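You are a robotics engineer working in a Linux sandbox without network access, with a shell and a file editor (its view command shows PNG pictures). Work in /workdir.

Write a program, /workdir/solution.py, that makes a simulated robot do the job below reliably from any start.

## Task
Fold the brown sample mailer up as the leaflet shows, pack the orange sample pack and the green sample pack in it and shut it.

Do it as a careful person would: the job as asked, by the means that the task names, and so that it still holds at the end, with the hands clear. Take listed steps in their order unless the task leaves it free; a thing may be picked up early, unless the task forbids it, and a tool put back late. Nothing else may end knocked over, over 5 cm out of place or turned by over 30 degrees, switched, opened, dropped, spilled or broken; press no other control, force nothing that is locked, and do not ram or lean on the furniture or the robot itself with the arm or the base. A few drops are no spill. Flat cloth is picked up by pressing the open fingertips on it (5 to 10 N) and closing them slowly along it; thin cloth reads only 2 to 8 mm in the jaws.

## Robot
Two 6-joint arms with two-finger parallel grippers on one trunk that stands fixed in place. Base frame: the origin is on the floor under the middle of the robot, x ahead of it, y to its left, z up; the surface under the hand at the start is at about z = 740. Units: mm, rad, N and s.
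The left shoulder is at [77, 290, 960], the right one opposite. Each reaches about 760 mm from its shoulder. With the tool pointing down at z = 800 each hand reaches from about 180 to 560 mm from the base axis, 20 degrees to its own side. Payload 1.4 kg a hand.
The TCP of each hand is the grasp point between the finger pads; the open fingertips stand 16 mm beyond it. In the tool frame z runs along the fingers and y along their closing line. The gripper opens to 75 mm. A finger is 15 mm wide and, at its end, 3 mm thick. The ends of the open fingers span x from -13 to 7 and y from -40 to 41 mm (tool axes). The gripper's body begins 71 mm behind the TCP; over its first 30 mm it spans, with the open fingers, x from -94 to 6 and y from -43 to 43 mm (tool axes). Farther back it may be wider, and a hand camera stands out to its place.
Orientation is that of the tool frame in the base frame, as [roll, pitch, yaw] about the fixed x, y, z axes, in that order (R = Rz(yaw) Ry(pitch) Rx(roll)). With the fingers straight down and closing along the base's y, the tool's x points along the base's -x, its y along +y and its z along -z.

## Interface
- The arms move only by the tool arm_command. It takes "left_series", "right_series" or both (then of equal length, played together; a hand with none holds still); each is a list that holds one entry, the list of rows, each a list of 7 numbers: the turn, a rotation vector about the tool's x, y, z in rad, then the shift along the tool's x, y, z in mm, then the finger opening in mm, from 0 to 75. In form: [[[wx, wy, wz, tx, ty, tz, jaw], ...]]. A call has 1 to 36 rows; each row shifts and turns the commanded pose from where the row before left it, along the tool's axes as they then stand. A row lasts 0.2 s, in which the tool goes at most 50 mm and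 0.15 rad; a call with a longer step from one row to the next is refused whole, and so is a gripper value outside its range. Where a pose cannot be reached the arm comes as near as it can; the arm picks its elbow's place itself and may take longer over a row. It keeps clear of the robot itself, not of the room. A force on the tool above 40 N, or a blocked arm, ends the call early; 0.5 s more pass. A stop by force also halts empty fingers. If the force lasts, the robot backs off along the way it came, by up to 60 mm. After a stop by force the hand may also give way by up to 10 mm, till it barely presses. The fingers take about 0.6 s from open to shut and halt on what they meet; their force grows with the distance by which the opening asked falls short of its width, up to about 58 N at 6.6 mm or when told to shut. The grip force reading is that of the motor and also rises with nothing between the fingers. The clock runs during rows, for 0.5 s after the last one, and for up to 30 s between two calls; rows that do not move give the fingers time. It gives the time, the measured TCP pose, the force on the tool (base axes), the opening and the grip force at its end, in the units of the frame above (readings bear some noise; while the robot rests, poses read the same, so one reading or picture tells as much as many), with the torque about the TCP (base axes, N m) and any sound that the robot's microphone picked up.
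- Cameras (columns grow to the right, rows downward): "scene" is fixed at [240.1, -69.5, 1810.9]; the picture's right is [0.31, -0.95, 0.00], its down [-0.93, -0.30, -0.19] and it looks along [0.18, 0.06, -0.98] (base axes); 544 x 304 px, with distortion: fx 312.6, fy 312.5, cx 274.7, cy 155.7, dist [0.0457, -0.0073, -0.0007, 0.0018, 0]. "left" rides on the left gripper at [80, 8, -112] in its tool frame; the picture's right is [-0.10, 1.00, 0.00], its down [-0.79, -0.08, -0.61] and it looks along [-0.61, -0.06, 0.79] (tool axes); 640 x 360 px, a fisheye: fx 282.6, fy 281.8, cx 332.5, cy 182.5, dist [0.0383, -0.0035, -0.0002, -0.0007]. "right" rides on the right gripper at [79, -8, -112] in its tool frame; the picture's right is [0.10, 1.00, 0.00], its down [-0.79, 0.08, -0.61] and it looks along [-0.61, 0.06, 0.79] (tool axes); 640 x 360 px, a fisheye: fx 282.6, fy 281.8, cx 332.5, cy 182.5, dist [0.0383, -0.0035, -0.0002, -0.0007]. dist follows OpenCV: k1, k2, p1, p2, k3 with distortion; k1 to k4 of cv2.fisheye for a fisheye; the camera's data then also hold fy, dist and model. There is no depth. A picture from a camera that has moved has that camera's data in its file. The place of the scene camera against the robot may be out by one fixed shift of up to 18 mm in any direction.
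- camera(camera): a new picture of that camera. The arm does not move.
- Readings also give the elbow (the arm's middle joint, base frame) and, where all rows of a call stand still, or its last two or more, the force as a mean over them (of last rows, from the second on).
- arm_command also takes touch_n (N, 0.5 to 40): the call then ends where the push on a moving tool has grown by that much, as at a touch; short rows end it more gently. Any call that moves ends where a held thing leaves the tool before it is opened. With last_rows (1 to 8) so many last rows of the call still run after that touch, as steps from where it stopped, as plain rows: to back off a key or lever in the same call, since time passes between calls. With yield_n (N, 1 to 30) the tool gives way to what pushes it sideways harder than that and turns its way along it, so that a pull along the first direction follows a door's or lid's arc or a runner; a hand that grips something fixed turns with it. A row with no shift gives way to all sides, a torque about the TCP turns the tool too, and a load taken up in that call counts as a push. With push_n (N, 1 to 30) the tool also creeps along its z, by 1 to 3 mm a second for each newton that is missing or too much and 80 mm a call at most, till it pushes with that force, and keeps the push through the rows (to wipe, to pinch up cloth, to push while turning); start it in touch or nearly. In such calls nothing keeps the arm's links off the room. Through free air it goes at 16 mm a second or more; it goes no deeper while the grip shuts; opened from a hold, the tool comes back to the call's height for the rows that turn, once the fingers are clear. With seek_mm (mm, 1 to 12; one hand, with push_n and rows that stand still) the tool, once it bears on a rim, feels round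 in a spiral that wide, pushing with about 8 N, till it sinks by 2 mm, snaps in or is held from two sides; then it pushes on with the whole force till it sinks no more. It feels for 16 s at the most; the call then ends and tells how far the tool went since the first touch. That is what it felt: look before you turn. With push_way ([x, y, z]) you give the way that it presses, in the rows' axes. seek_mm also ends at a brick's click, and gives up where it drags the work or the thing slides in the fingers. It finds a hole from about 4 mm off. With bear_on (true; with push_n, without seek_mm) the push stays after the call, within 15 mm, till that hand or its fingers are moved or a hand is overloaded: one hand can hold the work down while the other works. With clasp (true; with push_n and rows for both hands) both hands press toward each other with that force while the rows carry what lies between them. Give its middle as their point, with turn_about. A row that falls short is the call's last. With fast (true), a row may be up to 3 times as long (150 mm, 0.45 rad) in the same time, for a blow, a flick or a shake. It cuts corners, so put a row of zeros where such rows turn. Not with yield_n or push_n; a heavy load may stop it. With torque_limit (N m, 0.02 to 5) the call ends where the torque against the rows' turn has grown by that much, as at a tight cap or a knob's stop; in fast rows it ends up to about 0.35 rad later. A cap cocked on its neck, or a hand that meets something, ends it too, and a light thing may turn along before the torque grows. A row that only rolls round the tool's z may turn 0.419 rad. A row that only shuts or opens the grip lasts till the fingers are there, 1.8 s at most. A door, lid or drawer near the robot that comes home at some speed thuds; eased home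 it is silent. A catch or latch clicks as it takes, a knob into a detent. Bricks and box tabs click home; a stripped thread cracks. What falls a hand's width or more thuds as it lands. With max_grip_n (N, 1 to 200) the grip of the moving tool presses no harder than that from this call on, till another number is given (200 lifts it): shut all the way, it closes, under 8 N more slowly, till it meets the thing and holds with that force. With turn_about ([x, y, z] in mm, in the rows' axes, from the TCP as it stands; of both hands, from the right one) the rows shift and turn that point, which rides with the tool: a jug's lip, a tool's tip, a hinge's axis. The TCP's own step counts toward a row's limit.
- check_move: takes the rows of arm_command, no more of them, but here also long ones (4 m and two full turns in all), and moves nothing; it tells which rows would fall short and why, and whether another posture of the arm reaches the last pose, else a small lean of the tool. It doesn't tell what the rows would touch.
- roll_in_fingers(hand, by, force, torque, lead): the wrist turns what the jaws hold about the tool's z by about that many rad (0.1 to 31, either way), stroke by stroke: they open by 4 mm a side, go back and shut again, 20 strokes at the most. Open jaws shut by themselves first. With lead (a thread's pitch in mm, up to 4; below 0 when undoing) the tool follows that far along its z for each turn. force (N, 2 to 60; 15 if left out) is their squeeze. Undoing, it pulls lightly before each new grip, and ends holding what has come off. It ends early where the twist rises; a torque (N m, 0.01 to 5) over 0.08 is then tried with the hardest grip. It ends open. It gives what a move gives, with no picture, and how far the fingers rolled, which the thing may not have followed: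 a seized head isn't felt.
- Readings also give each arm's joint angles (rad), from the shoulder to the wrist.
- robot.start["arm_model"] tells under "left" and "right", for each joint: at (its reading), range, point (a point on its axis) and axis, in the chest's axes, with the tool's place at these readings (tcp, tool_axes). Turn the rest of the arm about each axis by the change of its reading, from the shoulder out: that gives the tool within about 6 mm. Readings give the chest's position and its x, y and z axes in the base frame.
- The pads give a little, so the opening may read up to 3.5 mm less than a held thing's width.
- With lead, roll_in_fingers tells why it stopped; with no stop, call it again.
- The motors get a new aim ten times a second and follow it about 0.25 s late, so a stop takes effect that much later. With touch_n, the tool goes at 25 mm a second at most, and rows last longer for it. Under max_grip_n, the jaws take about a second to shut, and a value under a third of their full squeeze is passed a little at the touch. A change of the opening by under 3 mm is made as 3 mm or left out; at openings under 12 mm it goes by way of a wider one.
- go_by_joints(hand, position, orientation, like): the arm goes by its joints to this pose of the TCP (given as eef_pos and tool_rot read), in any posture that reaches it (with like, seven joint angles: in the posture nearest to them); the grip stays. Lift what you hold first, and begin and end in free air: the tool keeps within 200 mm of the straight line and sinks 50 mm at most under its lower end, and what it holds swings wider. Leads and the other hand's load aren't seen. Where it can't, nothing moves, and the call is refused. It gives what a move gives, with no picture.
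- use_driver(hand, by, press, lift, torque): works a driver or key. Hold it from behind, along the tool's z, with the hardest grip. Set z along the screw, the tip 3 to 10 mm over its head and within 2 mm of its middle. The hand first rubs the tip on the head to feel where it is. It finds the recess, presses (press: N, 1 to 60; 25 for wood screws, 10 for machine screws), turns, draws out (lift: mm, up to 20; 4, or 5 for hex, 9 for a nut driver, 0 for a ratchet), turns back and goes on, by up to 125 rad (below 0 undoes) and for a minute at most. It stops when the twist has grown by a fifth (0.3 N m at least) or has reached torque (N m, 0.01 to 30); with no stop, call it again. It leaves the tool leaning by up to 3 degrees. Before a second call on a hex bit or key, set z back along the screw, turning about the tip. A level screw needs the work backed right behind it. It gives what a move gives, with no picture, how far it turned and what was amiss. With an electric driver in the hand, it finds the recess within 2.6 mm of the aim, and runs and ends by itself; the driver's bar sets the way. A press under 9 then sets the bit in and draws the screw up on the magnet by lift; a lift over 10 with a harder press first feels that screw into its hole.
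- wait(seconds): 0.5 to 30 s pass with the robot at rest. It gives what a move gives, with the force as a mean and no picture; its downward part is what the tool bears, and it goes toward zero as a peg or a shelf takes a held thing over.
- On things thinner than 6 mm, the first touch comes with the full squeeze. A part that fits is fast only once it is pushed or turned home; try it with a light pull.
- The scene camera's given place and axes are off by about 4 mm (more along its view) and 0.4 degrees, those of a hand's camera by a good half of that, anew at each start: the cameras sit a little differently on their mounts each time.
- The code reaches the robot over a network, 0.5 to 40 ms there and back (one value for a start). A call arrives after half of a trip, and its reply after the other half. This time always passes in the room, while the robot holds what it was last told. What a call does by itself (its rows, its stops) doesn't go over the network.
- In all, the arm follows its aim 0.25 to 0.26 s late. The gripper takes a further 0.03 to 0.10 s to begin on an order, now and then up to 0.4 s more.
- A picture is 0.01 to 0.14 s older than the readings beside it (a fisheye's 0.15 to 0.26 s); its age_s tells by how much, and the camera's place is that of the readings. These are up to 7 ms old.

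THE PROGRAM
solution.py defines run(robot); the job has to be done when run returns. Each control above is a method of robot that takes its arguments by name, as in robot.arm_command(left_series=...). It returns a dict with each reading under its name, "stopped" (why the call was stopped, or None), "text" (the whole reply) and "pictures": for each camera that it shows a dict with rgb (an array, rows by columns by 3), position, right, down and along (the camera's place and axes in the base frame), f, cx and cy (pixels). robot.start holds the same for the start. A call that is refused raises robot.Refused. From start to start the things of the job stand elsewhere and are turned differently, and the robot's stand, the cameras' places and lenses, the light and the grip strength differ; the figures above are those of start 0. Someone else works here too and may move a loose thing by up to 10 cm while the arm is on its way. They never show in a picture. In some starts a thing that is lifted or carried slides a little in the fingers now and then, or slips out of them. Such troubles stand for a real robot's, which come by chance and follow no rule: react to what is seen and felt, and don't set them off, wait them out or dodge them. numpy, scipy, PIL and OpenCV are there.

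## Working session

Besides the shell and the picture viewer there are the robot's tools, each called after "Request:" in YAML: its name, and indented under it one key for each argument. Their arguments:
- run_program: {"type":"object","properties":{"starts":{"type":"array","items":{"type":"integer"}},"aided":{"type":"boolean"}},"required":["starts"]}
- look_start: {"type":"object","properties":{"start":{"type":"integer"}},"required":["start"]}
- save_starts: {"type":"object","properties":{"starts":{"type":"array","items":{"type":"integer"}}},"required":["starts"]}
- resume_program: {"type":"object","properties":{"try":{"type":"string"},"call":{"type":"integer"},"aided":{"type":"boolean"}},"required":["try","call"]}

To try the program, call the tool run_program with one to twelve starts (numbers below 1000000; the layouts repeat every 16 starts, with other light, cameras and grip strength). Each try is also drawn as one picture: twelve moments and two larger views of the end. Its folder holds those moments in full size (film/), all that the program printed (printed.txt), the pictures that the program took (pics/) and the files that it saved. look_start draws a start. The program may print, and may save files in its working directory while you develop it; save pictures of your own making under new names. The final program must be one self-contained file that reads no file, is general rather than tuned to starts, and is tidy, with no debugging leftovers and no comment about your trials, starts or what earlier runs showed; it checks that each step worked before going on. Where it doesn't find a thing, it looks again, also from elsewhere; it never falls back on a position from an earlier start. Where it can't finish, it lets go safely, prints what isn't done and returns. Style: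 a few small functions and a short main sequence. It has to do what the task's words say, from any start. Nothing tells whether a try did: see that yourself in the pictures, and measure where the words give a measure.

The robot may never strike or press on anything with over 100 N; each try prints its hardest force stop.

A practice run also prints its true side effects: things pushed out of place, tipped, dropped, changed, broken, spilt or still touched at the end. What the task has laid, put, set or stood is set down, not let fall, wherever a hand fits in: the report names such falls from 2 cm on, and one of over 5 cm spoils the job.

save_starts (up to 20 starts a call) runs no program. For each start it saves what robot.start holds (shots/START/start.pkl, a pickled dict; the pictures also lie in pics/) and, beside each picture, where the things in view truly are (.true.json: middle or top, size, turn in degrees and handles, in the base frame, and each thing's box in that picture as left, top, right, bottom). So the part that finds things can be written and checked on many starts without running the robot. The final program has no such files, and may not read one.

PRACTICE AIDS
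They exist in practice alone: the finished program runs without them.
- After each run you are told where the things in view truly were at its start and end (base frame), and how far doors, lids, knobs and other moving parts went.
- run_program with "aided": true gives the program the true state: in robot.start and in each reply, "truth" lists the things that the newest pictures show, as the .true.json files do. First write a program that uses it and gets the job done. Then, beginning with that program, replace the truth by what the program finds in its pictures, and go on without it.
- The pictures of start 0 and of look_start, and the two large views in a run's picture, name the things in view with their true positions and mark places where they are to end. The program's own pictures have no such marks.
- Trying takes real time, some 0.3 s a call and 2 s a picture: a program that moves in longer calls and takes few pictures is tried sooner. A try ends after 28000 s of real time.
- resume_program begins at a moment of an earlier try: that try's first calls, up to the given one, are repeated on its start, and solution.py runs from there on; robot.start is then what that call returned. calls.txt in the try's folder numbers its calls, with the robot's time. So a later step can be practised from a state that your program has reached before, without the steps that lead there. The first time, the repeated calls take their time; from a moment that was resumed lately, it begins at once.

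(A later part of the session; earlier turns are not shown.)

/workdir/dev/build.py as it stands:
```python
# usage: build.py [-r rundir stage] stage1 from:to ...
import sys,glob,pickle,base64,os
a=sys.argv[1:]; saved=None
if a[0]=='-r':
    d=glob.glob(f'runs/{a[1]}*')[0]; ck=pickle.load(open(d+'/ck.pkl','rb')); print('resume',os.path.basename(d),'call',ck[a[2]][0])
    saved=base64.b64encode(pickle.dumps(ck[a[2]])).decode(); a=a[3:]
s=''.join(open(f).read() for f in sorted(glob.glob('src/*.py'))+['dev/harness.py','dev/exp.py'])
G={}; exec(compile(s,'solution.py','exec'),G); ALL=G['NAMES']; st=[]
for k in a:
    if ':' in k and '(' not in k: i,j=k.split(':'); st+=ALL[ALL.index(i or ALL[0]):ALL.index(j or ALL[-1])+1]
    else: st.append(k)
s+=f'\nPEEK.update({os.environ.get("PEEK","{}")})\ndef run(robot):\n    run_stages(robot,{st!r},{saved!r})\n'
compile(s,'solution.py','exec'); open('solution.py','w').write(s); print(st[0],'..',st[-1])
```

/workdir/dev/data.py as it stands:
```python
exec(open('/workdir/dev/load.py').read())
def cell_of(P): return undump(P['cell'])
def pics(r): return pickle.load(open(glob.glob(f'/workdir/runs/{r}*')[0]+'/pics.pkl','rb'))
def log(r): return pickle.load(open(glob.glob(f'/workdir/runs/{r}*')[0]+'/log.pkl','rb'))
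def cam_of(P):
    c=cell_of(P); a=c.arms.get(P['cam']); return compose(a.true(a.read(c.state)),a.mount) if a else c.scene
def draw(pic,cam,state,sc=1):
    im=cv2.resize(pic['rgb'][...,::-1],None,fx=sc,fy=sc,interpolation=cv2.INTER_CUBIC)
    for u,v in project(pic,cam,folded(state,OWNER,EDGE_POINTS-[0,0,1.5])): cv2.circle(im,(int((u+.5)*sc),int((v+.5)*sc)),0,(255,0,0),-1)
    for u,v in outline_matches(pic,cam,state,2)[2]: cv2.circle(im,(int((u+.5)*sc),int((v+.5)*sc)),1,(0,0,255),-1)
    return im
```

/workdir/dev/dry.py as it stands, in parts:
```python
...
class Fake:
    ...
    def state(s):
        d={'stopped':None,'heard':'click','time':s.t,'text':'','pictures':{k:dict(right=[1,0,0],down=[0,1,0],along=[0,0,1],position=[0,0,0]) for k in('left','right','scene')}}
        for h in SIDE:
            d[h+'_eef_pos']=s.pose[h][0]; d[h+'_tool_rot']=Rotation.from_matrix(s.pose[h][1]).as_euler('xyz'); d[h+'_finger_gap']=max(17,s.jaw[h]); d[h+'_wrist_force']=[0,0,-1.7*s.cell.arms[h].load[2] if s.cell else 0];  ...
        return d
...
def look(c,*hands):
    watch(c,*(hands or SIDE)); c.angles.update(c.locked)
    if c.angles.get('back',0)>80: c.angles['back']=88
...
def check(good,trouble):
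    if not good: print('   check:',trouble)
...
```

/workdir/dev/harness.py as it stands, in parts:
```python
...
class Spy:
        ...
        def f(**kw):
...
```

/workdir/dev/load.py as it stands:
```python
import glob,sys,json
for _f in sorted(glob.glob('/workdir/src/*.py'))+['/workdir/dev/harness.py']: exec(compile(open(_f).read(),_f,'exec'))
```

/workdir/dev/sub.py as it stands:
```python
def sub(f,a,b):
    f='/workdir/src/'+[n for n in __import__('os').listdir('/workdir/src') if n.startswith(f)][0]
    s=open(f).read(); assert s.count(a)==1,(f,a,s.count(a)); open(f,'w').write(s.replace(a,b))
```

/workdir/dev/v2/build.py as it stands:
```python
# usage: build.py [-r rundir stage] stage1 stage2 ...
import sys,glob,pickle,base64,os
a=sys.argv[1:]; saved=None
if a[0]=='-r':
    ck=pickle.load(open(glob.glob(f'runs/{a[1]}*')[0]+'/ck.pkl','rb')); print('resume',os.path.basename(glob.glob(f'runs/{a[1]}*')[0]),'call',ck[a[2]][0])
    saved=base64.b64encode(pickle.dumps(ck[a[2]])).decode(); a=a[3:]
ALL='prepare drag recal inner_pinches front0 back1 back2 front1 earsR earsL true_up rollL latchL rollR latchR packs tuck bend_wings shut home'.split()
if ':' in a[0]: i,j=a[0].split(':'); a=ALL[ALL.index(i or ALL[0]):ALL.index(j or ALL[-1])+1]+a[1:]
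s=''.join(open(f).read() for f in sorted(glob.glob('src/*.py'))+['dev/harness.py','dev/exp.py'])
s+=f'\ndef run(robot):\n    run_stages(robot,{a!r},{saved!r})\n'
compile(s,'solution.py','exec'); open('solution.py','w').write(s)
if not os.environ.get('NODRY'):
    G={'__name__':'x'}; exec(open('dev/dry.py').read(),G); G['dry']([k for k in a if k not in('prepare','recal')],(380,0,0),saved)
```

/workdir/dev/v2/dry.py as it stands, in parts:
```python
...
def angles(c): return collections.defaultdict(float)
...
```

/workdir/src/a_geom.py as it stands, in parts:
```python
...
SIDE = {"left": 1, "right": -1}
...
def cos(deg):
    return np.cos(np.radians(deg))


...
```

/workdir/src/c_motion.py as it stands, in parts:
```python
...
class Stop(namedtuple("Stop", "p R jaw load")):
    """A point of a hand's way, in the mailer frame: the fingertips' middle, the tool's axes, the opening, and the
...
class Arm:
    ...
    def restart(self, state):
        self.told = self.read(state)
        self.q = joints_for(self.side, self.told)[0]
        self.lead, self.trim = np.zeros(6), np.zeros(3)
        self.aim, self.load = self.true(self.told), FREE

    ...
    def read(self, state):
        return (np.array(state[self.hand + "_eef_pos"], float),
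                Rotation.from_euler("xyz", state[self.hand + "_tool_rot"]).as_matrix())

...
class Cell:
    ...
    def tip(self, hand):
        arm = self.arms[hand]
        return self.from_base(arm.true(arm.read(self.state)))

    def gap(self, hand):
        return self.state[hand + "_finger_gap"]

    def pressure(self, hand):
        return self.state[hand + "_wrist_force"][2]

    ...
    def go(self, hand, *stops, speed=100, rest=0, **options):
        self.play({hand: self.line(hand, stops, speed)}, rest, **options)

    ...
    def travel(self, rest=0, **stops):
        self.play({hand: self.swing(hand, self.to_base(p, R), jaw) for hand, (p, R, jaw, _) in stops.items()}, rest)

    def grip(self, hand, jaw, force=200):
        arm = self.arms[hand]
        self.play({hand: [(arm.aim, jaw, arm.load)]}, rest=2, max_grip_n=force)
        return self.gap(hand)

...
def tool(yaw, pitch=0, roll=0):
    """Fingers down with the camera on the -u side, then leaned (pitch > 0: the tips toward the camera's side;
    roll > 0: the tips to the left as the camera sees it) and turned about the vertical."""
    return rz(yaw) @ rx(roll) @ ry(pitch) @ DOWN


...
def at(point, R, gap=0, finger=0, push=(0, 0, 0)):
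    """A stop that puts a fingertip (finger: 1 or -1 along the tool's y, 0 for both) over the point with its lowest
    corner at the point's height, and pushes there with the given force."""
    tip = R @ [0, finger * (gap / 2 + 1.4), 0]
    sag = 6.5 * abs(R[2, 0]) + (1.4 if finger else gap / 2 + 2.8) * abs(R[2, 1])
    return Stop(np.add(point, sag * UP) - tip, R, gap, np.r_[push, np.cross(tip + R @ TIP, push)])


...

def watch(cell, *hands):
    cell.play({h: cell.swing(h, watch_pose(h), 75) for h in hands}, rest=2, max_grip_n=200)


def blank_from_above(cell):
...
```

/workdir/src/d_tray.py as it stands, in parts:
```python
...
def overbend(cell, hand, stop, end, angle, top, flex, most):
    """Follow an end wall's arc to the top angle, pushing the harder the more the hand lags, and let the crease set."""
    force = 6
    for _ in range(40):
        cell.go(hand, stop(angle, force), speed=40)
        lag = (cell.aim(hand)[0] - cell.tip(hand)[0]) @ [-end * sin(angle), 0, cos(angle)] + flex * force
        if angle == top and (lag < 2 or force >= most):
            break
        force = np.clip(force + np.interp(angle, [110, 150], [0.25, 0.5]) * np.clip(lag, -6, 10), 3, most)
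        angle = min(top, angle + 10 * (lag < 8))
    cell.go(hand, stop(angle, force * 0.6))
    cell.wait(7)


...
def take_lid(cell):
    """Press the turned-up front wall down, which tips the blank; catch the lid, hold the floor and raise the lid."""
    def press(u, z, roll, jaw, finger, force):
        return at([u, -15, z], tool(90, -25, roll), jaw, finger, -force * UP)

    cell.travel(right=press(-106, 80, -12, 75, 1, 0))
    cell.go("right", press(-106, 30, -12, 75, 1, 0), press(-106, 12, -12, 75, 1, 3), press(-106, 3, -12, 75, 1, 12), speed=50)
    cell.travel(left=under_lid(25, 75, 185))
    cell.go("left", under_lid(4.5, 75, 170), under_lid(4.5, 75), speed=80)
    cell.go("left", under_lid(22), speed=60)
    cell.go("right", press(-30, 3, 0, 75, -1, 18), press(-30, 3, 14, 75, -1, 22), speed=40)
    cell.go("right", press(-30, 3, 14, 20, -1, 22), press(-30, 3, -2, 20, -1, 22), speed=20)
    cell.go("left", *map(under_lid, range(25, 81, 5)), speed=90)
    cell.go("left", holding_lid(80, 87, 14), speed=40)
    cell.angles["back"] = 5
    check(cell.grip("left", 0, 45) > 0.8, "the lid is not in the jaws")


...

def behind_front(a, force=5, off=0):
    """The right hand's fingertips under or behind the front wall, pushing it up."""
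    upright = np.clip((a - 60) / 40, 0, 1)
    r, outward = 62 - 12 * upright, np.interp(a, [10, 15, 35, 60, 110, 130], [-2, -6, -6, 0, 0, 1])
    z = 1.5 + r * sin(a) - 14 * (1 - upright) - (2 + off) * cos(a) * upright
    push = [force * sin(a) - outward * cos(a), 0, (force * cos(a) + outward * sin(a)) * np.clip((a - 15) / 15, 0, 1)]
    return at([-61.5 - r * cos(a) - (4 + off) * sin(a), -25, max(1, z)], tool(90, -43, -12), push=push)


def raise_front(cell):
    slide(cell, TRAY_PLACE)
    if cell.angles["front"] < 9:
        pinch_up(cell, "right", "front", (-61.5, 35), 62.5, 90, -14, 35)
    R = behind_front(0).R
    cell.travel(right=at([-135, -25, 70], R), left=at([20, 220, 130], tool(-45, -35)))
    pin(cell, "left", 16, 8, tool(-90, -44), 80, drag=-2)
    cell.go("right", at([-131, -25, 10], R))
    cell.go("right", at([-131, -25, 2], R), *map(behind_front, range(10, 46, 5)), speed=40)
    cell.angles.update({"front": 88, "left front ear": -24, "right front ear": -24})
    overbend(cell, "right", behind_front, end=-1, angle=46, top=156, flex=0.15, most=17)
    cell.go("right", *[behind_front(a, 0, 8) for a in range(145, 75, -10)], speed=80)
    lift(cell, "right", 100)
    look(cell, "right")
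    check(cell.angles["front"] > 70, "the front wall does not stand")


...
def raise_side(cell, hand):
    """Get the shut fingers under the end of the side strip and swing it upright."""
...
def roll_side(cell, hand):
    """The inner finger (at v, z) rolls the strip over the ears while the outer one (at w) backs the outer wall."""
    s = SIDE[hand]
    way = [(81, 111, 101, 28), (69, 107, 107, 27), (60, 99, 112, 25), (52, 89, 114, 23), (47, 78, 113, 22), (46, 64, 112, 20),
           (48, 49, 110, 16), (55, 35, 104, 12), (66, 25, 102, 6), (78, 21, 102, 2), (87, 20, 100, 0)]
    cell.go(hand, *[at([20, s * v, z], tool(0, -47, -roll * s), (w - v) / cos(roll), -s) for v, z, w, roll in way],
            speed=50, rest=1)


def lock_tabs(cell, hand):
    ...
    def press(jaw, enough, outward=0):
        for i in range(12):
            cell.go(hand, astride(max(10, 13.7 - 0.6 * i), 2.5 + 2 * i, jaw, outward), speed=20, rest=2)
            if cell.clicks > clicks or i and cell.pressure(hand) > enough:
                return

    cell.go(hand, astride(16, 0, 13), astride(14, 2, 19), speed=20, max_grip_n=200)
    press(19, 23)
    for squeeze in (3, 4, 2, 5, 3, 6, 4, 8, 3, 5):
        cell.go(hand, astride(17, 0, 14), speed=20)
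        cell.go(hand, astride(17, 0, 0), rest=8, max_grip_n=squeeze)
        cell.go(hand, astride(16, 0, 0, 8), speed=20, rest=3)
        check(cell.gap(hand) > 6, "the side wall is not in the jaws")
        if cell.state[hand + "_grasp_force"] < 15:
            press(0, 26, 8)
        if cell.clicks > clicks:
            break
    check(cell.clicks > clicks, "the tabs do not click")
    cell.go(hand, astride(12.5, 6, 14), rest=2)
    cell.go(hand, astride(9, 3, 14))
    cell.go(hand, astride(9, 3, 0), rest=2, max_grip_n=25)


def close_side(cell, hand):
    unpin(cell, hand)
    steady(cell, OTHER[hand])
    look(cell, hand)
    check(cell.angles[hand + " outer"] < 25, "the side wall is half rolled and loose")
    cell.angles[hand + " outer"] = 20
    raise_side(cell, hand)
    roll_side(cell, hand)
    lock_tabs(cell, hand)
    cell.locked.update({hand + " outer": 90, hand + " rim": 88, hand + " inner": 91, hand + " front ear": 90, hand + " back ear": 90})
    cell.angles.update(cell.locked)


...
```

```bash
cd /workdir; python3 dev/p.py 121 "" | cut -c1-150; python3 dev/p.py 120_start9 square_ends close_sideR | grep -v "clamp\|watch" | cut -c1-150 | head -90
```

```text
# 121_start14
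239 probe: R[-139 -31 66] e[-4 -6 -10] f[2 1 -2] L[18 216 134] e[-2 -4 0] f[4 0 0] Li=18 Ri=16 F=10 B=86 LBe=-45
240 pin: L[15 4 91] e[-1 -4 6] f[-4 2 1] RBe=-45 lid=-42
241 pin: L[15 3 11] e[-1 -5 3] f[-1 0 2]
242 pin: L[5 8 1] e[-11 0 -6] f[2 3 20]
243 bear_down: L[3 8 -2] e[-13 0 -9] f[4 2 26]
244 probe: R[-133 -30 9] e[-2 -5 -6] f[0 0 2]
245 probe: R[-131 -30 6] e[0 -5 -6] f[-2 0 2]
246 probe: R[-131 -29 4] e[0 -4 -4] f[-1 1 2]
247 probe: R[-131 -29 2] e[0 -4 -5] f[-4 -5 13]
[call 250 stopped: stopped in row 1 (right hand): the force on the tool passed its limit]
250 probe: R[-128 -28 3] e[-4 -3 -3] f[0 0 2] g0/0 |[7 0 0]| B=84
<run_path>.Failed: a move was stopped: stopped in row 1 (right hand): the force on the tool passed its limit at 42 N (the readings are from after the 
Traceback
END probe 396
# 120_start9
333 square_ends: L[-1 230 129] f[-2 1 0]
334 draw_ends_together: L[-3 169 91] e[-3 -1 -4] f[0 -1 2] g72/0
335 draw_ends_together: L[-3 71 85] e[-5 -1 0] f[3 0 -1] g72/0
336 draw_ends_together: L[-3 70 63] e[-5 -2 0] f[-6 1 9] g71/0 B=83 LBe=96
337 draw_ends_together: L[-6 71 56] e[-8 -1 -1] f[0 5 15] g38/0 F=92 B=90 LBe=91
338 draw_ends_together: L[1 168 114] e[1 -2 -1] f[-1 -1 0]
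341 LOOK [383 -4 -1] err[0 2 0] F=92 B=90 lid=-44 RFe=87(92)
342 square_ends: L[0 229 131] f[0 0 1] |[0 2 0]|
343 ease_end_out: L[-2 170 111] e[-2 0 -1] f[4 -1 -1] |[0 2 0]|
344 ease_end_out: L[-46 54 51] e[-2 0 -1] f[-1 0 2] |[0 2 0]|
345 ease_end_out: L[-49 52 51] e[-1 -2 -1] f[4 -2 -2] |[0 2 0]|
346 settle: L[-50 55 51] e[-2 1 -1] f[2 -2 -1] |[0 2 0]|
347 settle: L[-46 54 53] e[2 0 1] f[-2 1 -1] |[0 2 0]|
348 settle: L[-48 54 52] f[2 0 0] |[0 2 0]|
349 ease_end_out: L[-56 54 51] f[2 -1 -1] |[0 2 0]| F=90
350 ease_end_out: L[3 169 122] e[3 -1 -1] f[-5 0 0] |[0 2 0]|
353 LOOK [384 -3 0] F=90 RFe=87(92)
356 LOOK [384 -3 0] RFe=87(92)
357 raise_side: L[-6 244 84] e[-3 1 -2] f[0 0 2]
358 raise_side: L[-7 249 20] e[-4 -1 0] f[-1 -1 2]
359 raise_side: L[-5 240 7] e[-2 -1 1] f[0 1 3]
360 settle: L[0 242 7] e[3 1 1] f[-2 -1 2]
361 settle: L[-5 240 4] e[-2 0 -2] f[-1 1 2]
362 settle: L[-2 242 6] f[1 0 -2]
363 settle: L[-4 240 6] f[2 1 -2]
364 raise_side: L[-4 223 5] f[2 2 -4]
365 raise_side: L[12 108 108] e[-4 1 -6] f[-2 3 2] Lo=73 Lt=8 Li=31
366 roll_side: L[26 93 31] e[6 -2 6] f[-2 3 4] g14/11 Lo=90 Lt=42 Li=128
367 lock_tabs: L[27 91 18] e[3 -1 4] f[-6 4 14] g19/2 Lt=47 Li=121
368 press: L[28 91 18] e[4 0 4] f[-7 4 14] g19/2
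369 press: L[28 92 18] e[4 1 4] f[-7 1 22] g19/1 Lt=53 Li=116
370 press: L[28 92 16] e[4 1 4] f[-6 2 21] g19/1 Lt=68 Li=102
371 press: L[28 93 16] e[4 1 4] f[-8 1 22] g19/2 Lt=72 Li=98
372 press: L[28 93 14] e[4 2 3] f[-9 3 27] g19/1 Lt=77 Li=94
373 lock_tabs: L[26 93 18] e[2 -1 1] f[-1 0 0] g14/1 Lt=64 Li=111
374 lock_tabs: L[25 94 19] e[1 0 2] f[2 -2 0] g14/1 R[-6 -27 1] e[-5 -4 -5] f[-1 1 21]
375 lock_tabs: L[25 96 18] e[1 0 2] f[0 -1 0] g8/31 Li=116
376 lock_tabs: L[24 100 17] e[0 4 1] f[-4 -8 7] g8/31
377 lock_tabs: L[24 94 18] f[-1 1 1] g14/0 Lt=61
378 lock_tabs: L[24 96 18] f[3 -3 1] g8/29
379 lock_tabs: L[24 100 17] e[0 4 1] f[-1 -9 3] g8/30
380 lock_tabs: L[25 94 18] e[1 0 2] f[-2 2 1] g14/1
381 lock_tabs: L[25 96 19] e[1 0 2] f[3 -3 0] g8/36
382 lock_tabs: L[25 99 17] e[1 3 1] f[-3 -5 8] g8/35
383 lock_tabs: L[25 93 18] e[1 -1 2] f[-1 1 0] g14/1
384 lock_tabs: L[25 96 18] f[3 -3 -2] g9/9
385 lock_tabs: L[25 99 17] e[1 3 1] f[-1 -7 4] g9/8
386 press: L[25 100 15] e[1 4 1] f[-6 -4 18] g9/5 Lt=68 Li=112
387 press: L[23 101 14] e[-1 5 1] f[-4 -6 20] g9/4
388 press: L[23 102 12] e[-1 6 0] f[-8 -5 26] g9/5 Lt=72 Li=108
389 press: L[22 102 11] e[-2 6 -1] f[-7 -4 25] g9/5 |[-1 1 -1]| Lt=75 Li=105
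390 press: L[21 103 8] e[-3 7 -3] f[-9 -5 27] g9/5 |[-1 1 -1]| Lt=79 Li=102
391 lock_tabs: L[26 94 18] e[2 0 1] f[0 1 -2] g14/0 |[-1 1 -1]| Lt=72 Li=107
392 lock_tabs: L[26 96 18] e[2 0 1] f[3 -2 0] g9/21 |[-1 1 -1]| Li=110
393 lock_tabs: L[26 100 17] e[2 4 1] f[-2 -6 6] g9/21 |[-1 1 -1]|
394 lock_tabs: L[26 93 18] e[2 -1 1] f[0 0 -2] g14/1 |[-1 1 -1]| Lt=66
395 lock_tabs: L[26 96 18] e[2 0 1] f[5 -4 0] g9/8 |[-1 1 -1]| Li=114
396 lock_tabs: L[26 99 17] e[2 3 1] f[1 -6 3] g9/8 |[-1 2 0]|
397 press: L[26 100 15] e[2 4 1] f[-3 -6 16] g9/9 |[-1 2 0]| Lt=69 Li=111
398 press: L[25 101 14] e[1 5 1] f[-4 -6 18] g9/8 |[-1 2 0]|
399 press: L[24 101 13] e[0 5 0] f[-8 -5 24] g9/9 |[-1 2 0]| Lt=76 Li=104
400 press: L[22 103 11] e[-2 7 -1] f[-7 -6 25] g9/9 |[-1 2 0]|
401 press: L[21 104 8] e[-3 8 -3] f[-6 -4 25] g9/8 |[-1 2 0]| Lt=79 Li=101
[call 402 heard: click, click]
402 press: L[20 104 7] e[-4 8 -4] f[-5 -6 26] g9/10 |[-1 2 0]|
403 lock_tabs: L[25 95 14] f[-1 1 13] g14/0 |[-1 2 0]| Lt=82
404 lock_tabs: L[26 95 13] e[2 1 4] f[-8 4 24] g15/2 |[-1 2 0]| Lt=90 Li=90
405 lock_tabs: L[26 97 13] e[2 1 4] f[-7 4 20] g9/33 |[-1 2 0]|
406 unpin: R[-1 -69 109] e[1 0 -2] f[0 1 -2] |[0 1 -1]|
410 LOOK [384 0 -1] moved [0 3 0] err[0 -2 0] Lw=2(7) Lo=90 Lt=88 Li=91 RFe=87(92)
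411 raise_side: R[-8 -246 84] e[-5 -2 -3] f[0 0 0] |[0 -2 0]|
412 raise_side: R[-11 -252 18] e[-8 -2 -1] f[-2 2 2] |[0 -2 0]|
413 raise_side: R[-9 -243 5] e[-6 -2 -1] f[0 -1 2] |[0 -2 0]|
414 settle: R[-1 -242 6] e[2 -1 0] f[-2 0 2] |[0 -2 0]|
415 settle: R[-4 -240 5] e[-2 1 -1] f[1 -2 -2] |[0 -2 0]|
416 settle: R[-1 -242 6] e[2 -1 1] f[0 0 -2] |[0 -2 0]|
417 settle: R[-2 -242 6] f[2 0 -3] |[0 -2 0]|
418 raise_side: R[-4 -223 4] f[2 -2 -3] |[0 -2 0]|
419 raise_side: R[14 -106 109] e[-2 1 -5] f[-2 -3 1] |[0 -2 -1]| Ro=75 Rt=7 Ri=30
420 roll_side: R[27 -94 28] e[7 1 3] f[-2 -1 1] g12/6 |[1 -2 0]| Ro=90 Rt=51 Ri=124
421 roll_side: R[25 -94 28] e[5 1 3] f[4 2 -1] g11/4 L[27 92 13] e[3 -1 4] f[-10 8 23] g9/33 |[0 -3 -1]|
422 lock_tabs: R[29 -92 19] e[5 -1 5] f[-8 -4 16] g19/2 |[1 -3 0]| Rt=59 Ri=110
423 press: R[28 -92 19] e[4 -1 5] f[-4 -2 16] g19/2 |[1 -3 0]|
424 press: R[29 -93 17] e[5 -2 4] f[-6 -2 15] g19/1 |[1 -3 0]| Rt=75 Ri=95
425 press: R[28 -93 16] e[4 -2 4] f[-6 -3 21] g19/2 |[1 -3 0]|
426 press: R[28 -93 16] e[4 -2 4] f[-6 -2 27] g19/1 |[1 -3 0]|
427 lock_tabs: R[27 -94 20] e[3 0 3] f[0 0 2] g14/1 |[1 -3 0]| Rt=65 Ri=110
428 lock_tabs: R[27 -94 19] e[3 0 2] f[0 -2 2] g14/1 L[27 93 13] e[3 0 4] f[-4 2 24] g9/33 |[1 -3 0]|
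429 lock_tabs: R[27 -97 19] e[3 -1 2] f[0 1 0] g9/24 |[1 -3 -1]| Rt=68
```

```bash
cd /workdir; python3 - <<'EOF'
import glob,re
for d in sorted(glob.glob('runs/11[5-9]*')+glob.glob('runs/120*')):
    L=open(d+'/log.txt').read().split('\n'); out=[]; grp=[]
    for l in L:
        if ' overbend:' in l: grp.append(l)
        elif grp and not l.startswith('  ['):
            l=grp[-2]; out.append(' '.join([re.search(r' e\[[^\]]*\]',l)[0],re.search(r' f\[[^\]]*\]',l)[0],*re.findall(r' [FB]=\d+',l)])); grp=[]
    print(d[5:],' '.join(' || '.join(out).split()))
EOF
python3 dev/p.py 120_start9 429 500 | sed 's/|[^|]*|//' | cut -c1-110 | head -75
```

```text
115_start2 e[-7.5 -0.2 0.1] f[ 2 6 21] F=15 B=161 || e[-6. -1.9 -4.3] f[-6 1 14] F=150 B=87
115_start5 
115_start7 e[-4.6 0.6 -1.6] f[ 2 8 22] F=11 B=162 || e[ 3.4 -0.6 -1.6] f[-6 2 10] F=154 B=87
116_start4 
117_start10 e[-7.7 -0.6 0.9] f[ 2 8 21] F=14 B=161 || e[-8.7 1.3 2.4] f[-12 -12 30] F=134 B=84
# 120_start9
429 lock_tabs: R[27 -97 19] e[3 -1 2] f[0 1 0] g9/24  Rt=68
430 lock_tabs: R[27 -100 18] e[3 -4 2] f[2 8 8] g9/25 
431 lock_tabs: R[26 -94 19] e[2 0 2] f[-2 -4 3] g14/1 
432 lock_tabs: R[26 -97 19] e[2 -1 2] f[1 2 2] g9/6  Ri=113
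433 lock_tabs: R[26 -101 17] e[2 -5 1] f[-4 7 12] g9/6 
434 press: R[26 -101 16] e[2 -5 2] f[-6 5 20] g9/6  Rt=72 Ri=108
435 press: R[25 -102 15] e[1 -6 2] f[-7 6 25] g9/6  Rt=75 Ri=105
436 press: R[23 -104 11] e[-1 -8 -1] f[-9 7 27] g9/7 
437 lock_tabs: R[27 -96 18] e[3 -2 1] f[-1 0 -1] g14/1 
438 lock_tabs: R[27 -98 18] e[3 -2 1] f[1 0 0] g9/22 
439 lock_tabs: R[26 -101 16] e[2 -5 0] f[1 7 10] g9/22 
440 lock_tabs: R[27 -96 19] e[3 -2 2] f[-2 -1 1] g14/0 
441 lock_tabs: R[26 -97 18] e[2 -1 2] f[3 3 0] g9/26  Rt=71 Ri=109
442 lock_tabs: R[26 -101 17] e[2 -5 1] f[1 6 12] g9/25 
443 lock_tabs: R[26 -95 19] e[2 -1 2] f[-1 -3 1] g14/1  Rt=68
444 lock_tabs: R[26 -97 19] e[2 -1 2] f[2 2 0] g9/23  Ri=112
445 lock_tabs: R[26 -101 17] e[2 -5 1] f[-1 4 13] g9/23 
446 lock_tabs: R[26 -96 18] e[2 -2 1] f[-4 -5 7] g14/1  Ri=108
447 lock_tabs: R[27 -97 19] e[3 -1 2] f[1 1 3] g9/20  Ri=111
448 lock_tabs: R[27 -102 17] e[3 -6 1] f[-2 4 16] g9/20 
449 lock_tabs: R[27 -95 18] e[3 -1 1] f[-2 -3 3] g14/1  Ri=108
450 lock_tabs: R[27 -97 19] e[3 -1 2] f[1 1 1] g9/33 
451 lock_tabs: R[28 -102 17] e[4 -6 1] f[-1 6 12] g9/32 
452 lock_tabs: R[27 -96 19] e[3 -2 2] f[-2 -3 2] g14/2 
453 lock_tabs: R[27 -97 19] e[3 -1 2] f[3 3 1] g9/26  Ri=111
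454 lock_tabs: R[28 -102 17] e[4 -6 1] f[0 5 13] g9/26 
455 lock_tabs: R[27 -95 19] e[3 -1 2] f[-1 -4 2] g14/1  Ri=108
456 lock_tabs: R[28 -98 19] e[4 -2 2] f[1 2 0] g9/26  Ri=111
457 lock_tabs: R[28 -102 17] e[4 -6 1] f[-4 4 17] g9/26 
458 lock_tabs: R[27 -96 19] e[3 -2 2] f[0 -4 1] g14/2  Ri=107
459 lock_tabs: R[27 -98 19] e[3 -2 2] f[1 1 3] g9/24  Ri=112
460 lock_tabs: R[28 -102 17] e[4 -6 1] f[0 4 16] g9/24 
Trouble: the tabs do not click
461 let_go: L[29 87 17] e[0 -3 0] f[0 -2 -3] g29/0 
462 let_go: L[31 87 99] e[2 -4 0] f[0 -1 -2] g29/0 
463 watch: 
464 let_go: R[30 -108 21] e[2 -4 0] f[2 2 0] g29/1  Rt=63 Ri=99
465 let_go: R[32 -102 104] e[4 1 0] f[1 0 -3] g29/1  Rt=57 RFe=89
466 watch:  Ro=52 Rt=43 Ri=71
467 watch: 
470 LOOK [390 -13 0] moved [7 -13 1] Lw=2(7) Ro=-1(52) Rt=0(43) Ri=14(71)
471 clamp: L[-23 201 112] e[-3 1 -2] f[3 -1 -1] g40/0
472 clamp: L[-18 94 35] f[-1 1 3] g40/0
473 clamp: L[-17 94 34] f[-1 0 0] g9/31 
474 clamp: L[-18 94 33] e[0 -1 -2] f[0 -1 6] g9/31 
475 watch: 
477 LOOK [389 -13 0] moved [-2 0 0] Lw=2(7) Rt=0(43) Ri=14(71)
478 raise_side: R[-5 -244 85] e[-2 0 -1] f[0 0 2]
479 raise_side: R[-8 -248 22] e[-4 2 2] f[-2 2 1]
480 raise_side: R[-6 -240 7] e[-3 1 2] f[0 -1 2]
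481 settle: R[1 -242 6] e[4 -1 0] f[-1 2 2]
482 settle: R[-5 -240 5] e[-2 0 -1] f[2 -1 -2]
483 settle: R[-3 -241 6] f[0 0 -3]
484 raise_side: R[-5 -223 5] e[-2 0 0] f[2 -2 -2]
485 raise_side: R[13 -105 111] e[-3 1 -2] f[0 -1 2]
486 roll_side: R[59 -80 64] e[39 15 40] f[-5 -2 19] g13/0 Ri=75 RFe=95 RBe=95
487 lock_tabs: R[66 -78 58] e[42 14 44] f[-13 -6 30] g19/0 
488 press: R[65 -78 58] e[41 13 44] f[-10 -4 31] g19/0 
489 press: R[66 -78 58] e[42 13 44] f[-13 -3 30] g19/0  B=88 RBe=98
490 lock_tabs: R[65 -79 62] e[41 15 45] f[-1 0 18] g16/0  RFe=101 RBe=101
491 lock_tabs: R[66 -81 62] e[42 15 45] f[-1 -2 19]  RFe=109 RBe=107
492 lock_tabs: R[64 -86 56] e[40 10 40] f[-5 2 21]  Ri=79
Trouble: the side wall is not in the jaws
493 let_go: L[-15 96 34] e[1 1 -2] f[1 -2 -2] g29/0 
494 let_go: L[-12 92 122] e[3 -3 4] f[1 0 -3] g29/0 
495 watch:  RFe=106
496 let_go: R[70 -83 68] e[6 4 9] f[0 -1 2]  RFe=98 RBe=99
497 let_go: R[68 -86 146] e[4 1 4] f[0 -1 -2]  Ri=71 RFe=92 RBe=91
498 watch: 
499 watch: Traceback (most recent call last):
  File "<stdin>", line 7, in <module>
IndexError: list index out of range
```

```bash
cd /workdir; cat > dev/t14.py <<'EOF'
exec(open('/workdir/dev/data.py').read())
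for d in sorted(glob.glob('runs/11[57]*')+glob.glob('runs/120*')):
    out=''
    for e in log(d[5:]):
        if 'lock_tabs' in e['who'] and len(e['hands'])==1:
            h=e['hands'][0]; s=e['state']; g,f,p=s[h+'_finger_gap'],s[h+'_grasp_force'],s[h+'_wrist_force'][2]
            if e['who'][0]=='press' and g<12: out+=' %d'%p+('*' if 'click' in str(s.get('heard')) else '')
            elif g<12 and abs(e['aim'][h][0][2]-16)<.1: out+=' |%s%.1f/%d'%(h[0],g,f)
            elif 'click' in str(s.get('heard')): out+=' [click g%d p%d]'%(g,p)
    print(d[5:],out)
    g=[e for e in log(d[5:]) if e['who'][0]=='overbend']
    print('   top:',[(e['hands'][0][0],np.round(e['state'][e['hands'][0]+'_wrist_force'])) for e,f,k in zip(g,g[1:],g[2:]+[None]) if k is None or k['n']>f['n']+2])
EOF
python3 dev/t14.py | sed 's/array//g'
```

```text
115_start2  |l9.1/4 19 23 26 25 26 [click g14 p-2] |l8.8/23 |r9.4/3 19 21*
   top: [('l', ([ 2.,  6., 21.])), ('r', ([-6.,  1., 14.]))]
115_start5 
   top: []
115_start7  |l9.0/25 |l9.0/24 |l9.4/5 20 23 24* |r8.6/23 |r8.6/27 |r9.0/5 23 24 25 24*
   top: [('l', ([ 2.,  8., 22.])), ('r', ([-6.,  2., 10.]))]
117_start10 
   top: [('l', ([ 2.,  8., 21.])), ('r', ([-12., -12.,  30.]))]
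117_start11 
   top: [('l', ([ 6.,  7., 20.])), ('l', ([ 2.,  6., 17.])), ('r', ([-7.,  3., 14.]))]
117_start5  |l9.1/5 17 21 23 26 |l9.1/6 21 26 [click g14 p-1] |l8.8/24 |r8.6/37 |r8.6/35 |r8.6/36 |r8.6/29 |r8.6/27 |r8.3/35 |r9.1/7 22 22*
   top: [('l', ([ 2., 11., 24.])), ('r', ([-7.,  1., 14.]))]
117_start8  |l9.0/7 23 22 26 |l9.0/19 |l9.3/5 18 21 25* |r8.6/35 |r8.6/33 |r9.0/6 22 21 23 24*
   top: [('l', ([ 3.,  8., 17.])), ('r', ([-7.,  3., 14.]))]
117_start9  |l9.2/6 13* |r8.4/32 |r8.4/33 |r8.9/5 20 22 24*
   top: [('l', ([ 5., 10., 22.])), ('r', ([-7.,  0., 13.]))]
120_start10  |l8.8/29 |l9.1/7 17 20 24 24 24* |r8.8/24 |r8.8/28 |r8.4/33 |r8.8/24 |r8.8/24 |r9.1/7 24 24 26 |r9.1/7 19*
   top: [('l', ([ 4.,  8., 25.])), ('r', ([-8., -1., 13.]))]
120_start11 
   top: [('l', ([ 3., 20., 26.])), ('r', ([-3., -1.,  2.]))]
120_start12  |l8.7/27 |l8.4/37 |l9.2/5 14 21 21 25 25* |r8.7/25 |r8.7/26 |r8.7/26 |r9.0/8 23 25 27 [click g14 p-2] |r9.0/21
   top: [('l', ([ 5., 10., 20.])), ('r', ([-6.,  1., 13.]))]
120_start13 
   top: []
120_start14  |l8.7/24 |l8.7/30 |l9.1/5 20 25 26 [click g14 p-3] |l8.7/26 |r8.4/38 |r8.7/21 |r8.4/38 |r8.7/9 19 19 22 24*
   top: [('l', ([ 5.,  6., 23.])), ('r', ([-8.,  0., 11.]))]
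120_start15  |l9.3/6 22 23 25 26* |r9.0/3 21 22 25*
   top: [('l', ([ 4., 10., 24.])), ('r', ([-4., -1.,  2.])), ('r', ([-5., -1., 10.]))]
120_start9  |l8.4/30 |l8.4/29 |l8.4/35 |l8.9/8 17 19 25 25 27 |l8.9/21 |l9.2/8 15 18 24 25 25 25* |r8.6/24 |r9.2/5 20 24 26 |r8.9/22 |r8.6/24 |r8.6/23 |r8.9/19 |r8.6/32 |r8.6/25 |r8.6/26 |r8.6/23 |r0.0/40 |r3.2/4 |r6.2/5 25 26 |r0.0/1
   top: [('l', ([ 3.,  8., 19.])), ('r', ([-5.,  2., 11.]))]
```

```bash
cd /workdir; cat > dev/exp.py <<'EOF'
def lock_tabs(cell, hand):
    s, clicks = SIDE[hand], cell.clicks
    def astride(z, force, jaw, outward=0):
        return Stop(np.array([24, (101 - max(jaw, 10) / 2) * s, z]), tool(0, -47), jaw, np.r_[0, outward * s, -force, 0, 0, 0.0])
    def press(jaw, enough, outward=0):
        for i in range(12):
            cell.go(hand, astride(max(10, 13.7 - 0.6 * i), 2.5 + 2 * i, jaw, outward), speed=20, rest=2)
            if cell.clicks > clicks or i and cell.pressure(hand) > enough:
                return
    def say(t): print('   GRIP',t,'%d/%d'%(100*cell.gap(hand),cell.state[hand+'_grasp_force']))
    cell.go(hand, astride(16, 0, 13), astride(14, 2, 19), speed=20, max_grip_n=200)
    press(19, 23)
    for j in (10,9.5,9,9,8.5,8.5,8,9.5,9):
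        cell.go(hand, astride(17, 0, 14), speed=20)
        cell.grip(hand,j); say('ask %d'%(10*j))
    for j in (8.5,9.5,9):
        cell.grip(hand,j); say('direct %d'%(10*j))
    cell.go(hand, astride(17, 0, 14), speed=20)
    cell.grip(hand,0,25); say('25')
    cell.grip(hand,0,4); say('then 4')
    for k in range(3):
        cell.go(hand, astride(17, 0, 14), speed=20)
        cell.grip(hand,0,4); say('pure 4')
    for k in range(3):
        cell.go(hand, astride(17, 0, 14), speed=20)
        cell.grip(hand,8,4); say('8 with 4')
    cell.go(hand, astride(17, 0, 14), speed=20)
    cell.grip(hand,9)
    cell.go(hand, astride(16, 0, 9, 8), speed=20, rest=3); say('out')
    press(9, 30, 8); say('end')
EOF
python3 dev/build.py -r 120_start9 close_sideL close_sideR
```

```text
resume 120_start9 call 405
close_sideR .. close_sideR
```

Request:
resume_program:
  try: "120_start9"
  call: 405
  aided: true

```text
start 9: the program ran to its end; ended at 785 s after 63 calls; force stops 0; side effects: sample mailer right side is still touched; sample mailer right inner is still touched; sample mailer left side is still touched; sample mailer left inner is still touched; sample mailer right roll is still touched; sample mailer left roll is still touched; picture: runs/122_start9/film.png
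truly, at the start (base frame, mm): brown sample mailer middle [432.0, -1.0, 741.0], turned -107.0 degrees; orange sample pack middle [491.0, 312.0, 749.0], turned 59.0 degrees; brown sample mailer inside top [436.0, -2.0, 743.0], turned -107.0 degrees; green sample pack middle [498.0, -291.0, 749.0], turned 67.0 degrees; brown sample mailer right inner wall middle [375.0, -191.0, 741.0], turned to 0.0 degrees (shut 90.0, open 0.0); brown sample mailer right wall top middle [385.0, -159.0, 741.0], turned to 0.0 degrees (shut 90.0, open 0.0); brown sample mailer left front ear middle [380.0, 143.0, 741.0], turned to -0.0 degrees (shut 90.0, open 0.0)
truly, at the end (base frame, mm): brown sample mailer middle [386.0, 2.0, 742.0], turned -90.0 degrees; orange sample pack middle [364.0, 444.0, 749.0], turned 1.0 degrees; brown sample mailer inside top [390.0, 2.0, 744.0], turned -90.0 degrees; green sample pack middle [410.0, -380.0, 749.0], turned 1.0 degrees; brown sample mailer right outer wall middle [385.0, -96.0, 774.0], turned to 90.1 degrees (shut 90.0, open 0.0); brown sample mailer right inner wall middle [385.0, -90.0, 777.0], turned to 113.3 degrees (shut 90.0, open 0.0); brown sample mailer left outer wall middle [386.0, 100.0, 774.0], turned to 89.6 degrees (shut 90.0, open 0.0); brown sample mailer left inner wall middle [386.0, 94.0, 774.0], turned to 89.7 degrees (shut 90.0, open 0.0); brown sample mailer left back ear middle [420.0, 97.0, 773.0], turned to 89.5 degrees (shut 90.0, open 0.0); brown sample mailer right back ear middle [419.0, -94.0, 773.0], turned to 89.7 degrees (shut 90.0, open 0.0); brown sample mailer right wall top middle [384.0, -93.0, 807.0], turned to 66.7 degrees (shut 90.0, open 0.0); brown sample mailer left wall top middle [386.0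, 97.0, 805.0], turned to 90.7 degrees (shut 90.0, open 0.0); brown sample mailer right front ear middle [351.0, -93.0, 772.0], turned to 89.7 degrees (shut 90.0, open 0.0); brown sample mailer left front ear middle [352.0, 97.0, 772.0], turned to 89.5 degrees (shut 90.0, open 0.0); brown sample mailer back wall middle [447.0, 1.0, 775.0], turned to 89.7 degrees (shut 90.0, open 0.0); brown sample mailer right lid wing middle [488.0, -109.0, 850.0], turned to 0.0 degrees (shut 90.0, open 0.0)
truly, parts that move: brown sample mailer right inner wall turns from 90 (shut) to 0 (open) degrees: 0 at the start, -0.1 to 124.7 on the way, 113.3 at the end; brown sample mailer right wall top turns from 90 (shut) to 0 (open) degrees: 0 at the start, -0.9 to 74.1 on the way, 66.7 at the end; brown sample mailer left front ear turns from 90 (shut) to 0 (open) degrees: -0 at the start, -58.2 to 156.6 on the way, 89.5 at the end; brown sample mailer right outer wall turns from 90 (shut) to 0 (open) degrees: 0 at the start, -0.1 to 90.5 on the way, 90.1 at the end; brown sample mailer left inner wall turns from 90 (shut) to 0 (open) degrees: 0 at the start, 0 to 127.9 on the way, 89.7 at the end; brown sample mailer left wall top turns from 90 (shut) to 0 (open) degrees: 0 at the start, -0.2 to 90.8 on the way, 90.7 at the end; brown sample mailer right back ear turns from 90 (shut) to 0 (open) degrees: 0 at the start, -78.6 to 155.1 on the way, 89.7 at the end; brown sample mailer left outer wall turns from 90 (shut) to 0 (open) degrees: 0 at the start, -0.1 to 90.5 on the way, 89.6 at the end
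END close_sideR 785.2
```

```bash
cd /workdir; grep GRIP runs/122*/log.txt | tr -d '\n'; echo; python3 dev/p.py 122 "" | tail -14 | cut -c1-130
```

```text
   GRIP ask 100 1240/3   GRIP ask 95 919/9   GRIP ask 90 1190/2   GRIP ask 90 1320/1   GRIP ask 85 890/21   GRIP ask 85 860/25   GRIP ask 80 860/26   GRIP ask 95 890/14   GRIP ask 90 890/13   GRIP direct 85 890/14   GRIP direct 95 919/7   GRIP direct 90 919/7   GRIP 25 860/36   GRIP then 4 860/36   GRIP pure 4 890/24   GRIP pure 4 969/1   GRIP pure 4 890/21   GRIP 8 with 4 919/5   GRIP 8 with 4 890/18   GRIP 8 with 4 890/21   GRIP out 840/53   GRIP end 840/53
459 lock_tabs: R[26 -92 18] e[2 2 2] f[1 -1 6] g14/1 |[2 -2 0]| Rt=66
460 lock_tabs: R[27 -94 19] e[3 0 2] f[-2 -3 2] g9/22 |[2 -2 0]|
GRIP 8 with 4 890/21
461 lock_tabs: R[27 -92 19] e[3 2 2] f[-3 -2 3] g14/1 |[2 -2 0]|
462 lock_tabs: R[27 -94 19] e[3 0 2] f[0 -1 4] g8/53 |[2 -2 0]|
463 lock_tabs: R[27 -100 17] e[3 -4 1] f[0 10 13] g8/53 |[2 -2 0] z1 t1| Ri=114
GRIP out 840/53
464 press: R[26 -102 16] e[2 -6 2] f[-7 6 27] g8/53 |[2 -2 0] z1 t1|
465 press: R[24 -103 13] e[0 -7 0] f[-4 6 27] g8/53 |[3 -3 0] z1 t1|
466 press: R[23 -104 12] e[-1 -8 -1] f[-1 9 29] g8/53 |[3 -3 0] z1 t1|
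467 press: R[23 -104 11] e[-1 -8 -1] f[-3 7 27] g8/53 |[3 -3 0] z1 t1|
468 press: R[22 -104 10] e[-2 -8 -2] f[-5 2 30] g8/53 |[3 -3 0] z1 t1|
GRIP end 840/53
END close_sideR 785
```

```bash
cd /workdir; : > dev/exp.py; python3 - <<'EOF'
exec(open('dev/sub.py').read())
sub('c_','''def watch(cell, *hands):
''','''def watch(cell, *hands):
    for hand in hands:
        cell.arms[hand].trim = np.zeros(3)
''')
sub('d_','press(-106, 3, -12, 75, 1, 12)','press(-106, 3, -12, 75, 1, 8)')
sub('d_','''    cell.go(hand, stop(angle, force * 0.6))
''','''    check(cell.pressure(hand) > 5.5, "the wall slipped from the fingers")
    cell.go(hand, stop(angle, force * 0.6))
''')
sub('d_','def behind_front(a, force=5, off=0):','def behind_front(a, force=5, off=0, lowest=0):')
sub('d_','-25, max(1, z)]','-25, max(lowest, z)]')
sub('d_','''    if cell.angles["front"] < 9:''','''    if cell.angles["front"] < 7:''')
sub('d_','''    cell.go("right", at([-131, -25, 10], R))
    cell.go("right", at([-131, -25, 2], R), *map(behind_front, range(10, 46, 5)), speed=40)
    cell.angles.update({"front": 88, "left front ear": -24, "right front ear": -24})
    overbend(cell, "right", behind_front, end=-1, angle=46, top=156, flex=0.15, most=17)
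''','''    for z in np.arange(10, -3, -1.5):
        cell.go("right", at([-131, -25, z], R))
        if cell.pressure("right") > 6:
            break
    stroke = [behind_front(a, lowest=z + 3) for a in range(10, 46, 5)]
    cell.angles["front"] = 45
    cell.go("right", *stroke, at([-131, -25, z + 9], R), *stroke[1:], speed=40)
    overbend(cell, "right", behind_front, end=-1, angle=46, top=156, flex=0.15, most=17)
    cell.angles.update({"front": 88, "left front ear": -24, "right front ear": -24})
''')
sub('d_','''    for squeeze in (3, 4, 2, 5, 3, 6, 4, 8, 3, 5):
        cell.go(hand, astride(17, 0, 14), speed=20)
        cell.go(hand, astride(17, 0, 0), rest=8, max_grip_n=squeeze)
        cell.go(hand, astride(16, 0, 0, 8), speed=20, rest=3)
        check(cell.gap(hand) > 6, "the side wall is not in the jaws")
        if cell.state[hand + "_grasp_force"] < 15:
            press(0, 26, 8)
        if cell.clicks > clicks:
            break
    check(cell.clicks > clicks, "the tabs do not click")
''','''    for attempt in range(30):
        cell.go(hand, astride(17, 0, 14 + attempt % 3), speed=20)
        if cell.clicks > clicks:
            break
        cell.go(hand, astride(17, 0, 0), rest=8, max_grip_n=2 + attempt % 2)
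        check(cell.gap(hand) > 6, "the side wall is not in the jaws")
        if cell.state[hand + "_grasp_force"] < 15:
            cell.go(hand, astride(16, 0, 0, 8), speed=20, rest=3)
            press(0, 26 + attempt / 7, 8)
    check(cell.clicks > clicks, "the tabs do not click")
    cell.locked.update({hand + " outer": 90, hand + " rim": 88, hand + " inner": 91, hand + " front ear": 90, hand + " back ear": 90})
''')
sub('d_','''    check(cell.angles[hand + " outer"] < 25, "the side wall is half rolled and loose")
    cell.angles[hand + " outer"] = 20
    raise_side(cell, hand)
    roll_side(cell, hand)
    lock_tabs(cell, hand)
    cell.locked.update({hand + " outer": 90, hand + " rim": 88, hand + " inner": 91, hand + " front ear": 90, hand + " back ear": 90})
    cell.angles.update(cell.locked)
''','''    if hand + " outer" not in cell.locked:
        roll_side(cell, hand)
        lock_tabs(cell, hand)
''')
sub('d_','''    s = SIDE[hand]
    way = [(81, 111, 101, 28), (69, 107, 107, 27), (60, 99, 112, 25), (52, 89, 114, 23), (47, 78, 113, 22), (46, 64, 112, 20),
           (48, 49, 110, 16), (55, 35, 104, 12), (66, 25, 102, 6), (78, 21, 102, 2), (87, 20, 100, 0)]
    cell.go(hand, *[at([20, s * v, z], tool(0, -47, -roll * s), (w - v) / cos(roll), -s) for v, z, w, roll in way],
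            speed=50, rest=1)
''','''    def stop(v, z, w, roll):
        return at([20, s * v, z], tool(0, -47, -roll * s), (w - v) / cos(roll), -s)

    s = SIDE[hand]
    if cell.angles[hand + " rim"] < 20:
        way = [(81, 111, 101, 28), (69, 107, 107, 27), (60, 99, 112, 25), (52, 89, 114, 23)]
        cell.angles[hand + " outer"] = 20
        raise_side(cell, hand)
    else:
        way = [(86, 83, 152, 27), (66, 81, 131, 25)]
        cell.travel(**{hand: stop(90, 135, 156, 27)})
    way += [(47, 78, 113, 22), (46, 64, 112, 20), (48, 49, 110, 16), (55, 35, 104, 12), (66, 25, 102, 6), (78, 21, 102, 2)]
    cell.angles.update({hand + " outer": 52, hand + " rim": 43, hand + " inner": 71})
    cell.go(hand, *[stop(*point) for point in way], stop(87, 20, 100, 0), speed=50, rest=1)
    check(cell.tip(hand)[0][2] < 45, "the inner wall does not go down")
''')
sub('d_','''    """The inner finger (at v, z) rolls the strip over the ears while the outer one (at w) backs the outer wall."""''','''    """The inner finger (at v, z) rolls the strip over the ears while the outer one (at w) backs the outer wall.
    A strip that is half rolled already is taken from above."""''')
EOF
cat > dev/exp.py <<'EOF'
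def again(c):
    for a in c.arms.values(): a.restart(c.robot.start); a.jaw=75
    c.state=c.robot.start
    c.angles.update({"right outer": 52, "right rim": 43, "right inner": 71}); look(c)
EOF
python3 dev/dry.py raise_front:release_tray 386 0 0; python3 dev/build.py -r 120_start9 close_sideL again close_sideR:release_tray
```

```text
   check: the wall slipped from the fingers
   check: the wall slipped from the fingers
raise_front raise_front {rfin:F: -3}
raise_front overbend {rfin:F: -3}
fold_earsR fold_ear {rfin:RFe: -3, rfin:RBe: -4}
fold_earsL fold_ear {lfin:LFe: -3, lfin:LBe: -4}
close_sideL raise_side {lfin:Li: -4}
close_sideL roll_side {lfin:Li: -6}
close_sideL lock_tabs {lfin:LBe: -3, lfin:Li: -9}
close_sideL press {lfin:Li: -7}
close_sideR raise_side {rfin:Ri: -3}
close_sideR roll_side {rfin:Ri: -6}
close_sideR lock_tabs {rfin:RBe: -4, rfin:Ri: -9}
close_sideR press {rfin:Ri: -6}
release_tray release_tray {rfin:RBe: -4, rfin:Ri: -9, lfin:LBe: -4, lfin:Lo: -4, lfin:Lt: -3, lfin:Li: -4}
release_tray unclamp {rfin:RBe: -4, rfin:Ro: -3, rfin:Ri: -8, lfin:LBe: -3, lfin:Lo: -3, lfin:Lt: -3, lfin:Li: -3}
time 412
resume 120_start9 call 405
again .. release_tray
```

Request:
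resume_program:
  try: "120_start9"
  call: 467
  aided: true

```text
start 9: the program ran to its end; ended at 870 s after 46 calls; force stops 0; side effects: none; picture: runs/123_start9/film.png
truly, at the start (base frame, mm): brown sample mailer middle [432.0, -1.0, 741.0], turned -107.0 degrees; orange sample pack middle [491.0, 312.0, 749.0], turned 59.0 degrees; brown sample mailer inside top [436.0, -2.0, 743.0], turned -107.0 degrees; green sample pack middle [498.0, -291.0, 749.0], turned 67.0 degrees; brown sample mailer right inner wall middle [375.0, -191.0, 741.0], turned to 0.0 degrees (shut 90.0, open 0.0); brown sample mailer right wall top middle [385.0, -159.0, 741.0], turned to 0.0 degrees (shut 90.0, open 0.0); brown sample mailer left front ear middle [380.0, 143.0, 741.0], turned to -0.0 degrees (shut 90.0, open 0.0)
truly, at the end (base frame, mm): brown sample mailer middle [386.0, -9.0, 741.0], turned -90.0 degrees; orange sample pack middle [364.0, 444.0, 749.0], turned 1.0 degrees; brown sample mailer inside top [390.0, -9.0, 743.0], turned -90.0 degrees; green sample pack middle [410.0, -380.0, 749.0], turned 1.0 degrees; brown sample mailer right lid wing middle [492.0, -120.0, 846.0], turned to -0.0 degrees (shut 90.0, open 0.0); brown sample mailer left lid wing middle [491.0, 101.0, 848.0], turned to 6.9 degrees (shut 90.0, open 0.0); brown sample mailer right wall top middle [386.0, -104.0, 805.0], turned to 89.4 degrees (shut 90.0, open 0.0); brown sample mailer left wall top middle [387.0, 87.0, 805.0], turned to 87.9 degrees (shut 90.0, open 0.0); brown sample mailer right outer wall middle [386.0, -107.0, 773.0], turned to 89.6 degrees (shut 90.0, open 0.0); brown sample mailer right inner wall middle [386.0, -100.0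, 774.0], turned to 90.0 degrees (shut 90.0, open 0.0); brown sample mailer left outer wall middle [387.0, 90.0, 773.0], turned to 89.6 degrees (shut 90.0, open 0.0); brown sample mailer left inner wall middle [387.0, 83.0, 774.0], turned to 91.5 degrees (shut 90.0, open 0.0); brown sample mailer lid middle [492.0, -9.0, 846.0], turned to -46.3 degrees (shut 90.0, open 0.0); brown sample mailer tuck flap middle [556.0, -10.0, 906.0], turned to 0.4 degrees (shut 90.0, open 0.0); brown sample mailer back wall middle [448.0, -9.0, 773.0], turned to 89.6 degrees (shut 90.0, open 0.0); brown sample mailer front wall middle [325.0, -8.0, 773.0], turned to 89.6 degrees (shut 90.0, open 0.0)
truly, parts that move: brown sample mailer right inner wall turns from 90 (shut) to 0 (open) degrees: 0 at the start, 0 to 124.1 on the way, 90 at the end; brown sample mailer right wall top turns from 90 (shut) to 0 (open) degrees: 0 at the start, -0.1 to 90.7 on the way, 89.4 at the end; brown sample mailer left front ear turns from 90 (shut) to 0 (open) degrees: -0 at the start, -0 to 90 on the way, 89.5 at the end; brown sample mailer left outer wall turns from 90 (shut) to 0 (open) degrees: 90.4 at the start, 89.6 to 90.4 on the way, 89.6 at the end; brown sample mailer left inner wall turns from 90 (shut) to 0 (open) degrees: 89.6 at the start, 88.9 to 91.5 on the way, 91.5 at the end; brown sample mailer left back ear turns from 90 (shut) to 0 (open) degrees: 90 at the start, 89.5 to 90 on the way, 89.5 at the end; brown sample mailer right front ear turns from 90 (shut) to 0 (open) degrees: 91.5 at the start, 89.1 to 91.5 on the way, 89.5 at the end; brown sample mailer right back ear turns from 90 (shut) to 0 (open) degrees: 90.9 at the start, 89.1 to 90.9 on the way, 89.5 at the end
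END release_tray 869.7
```

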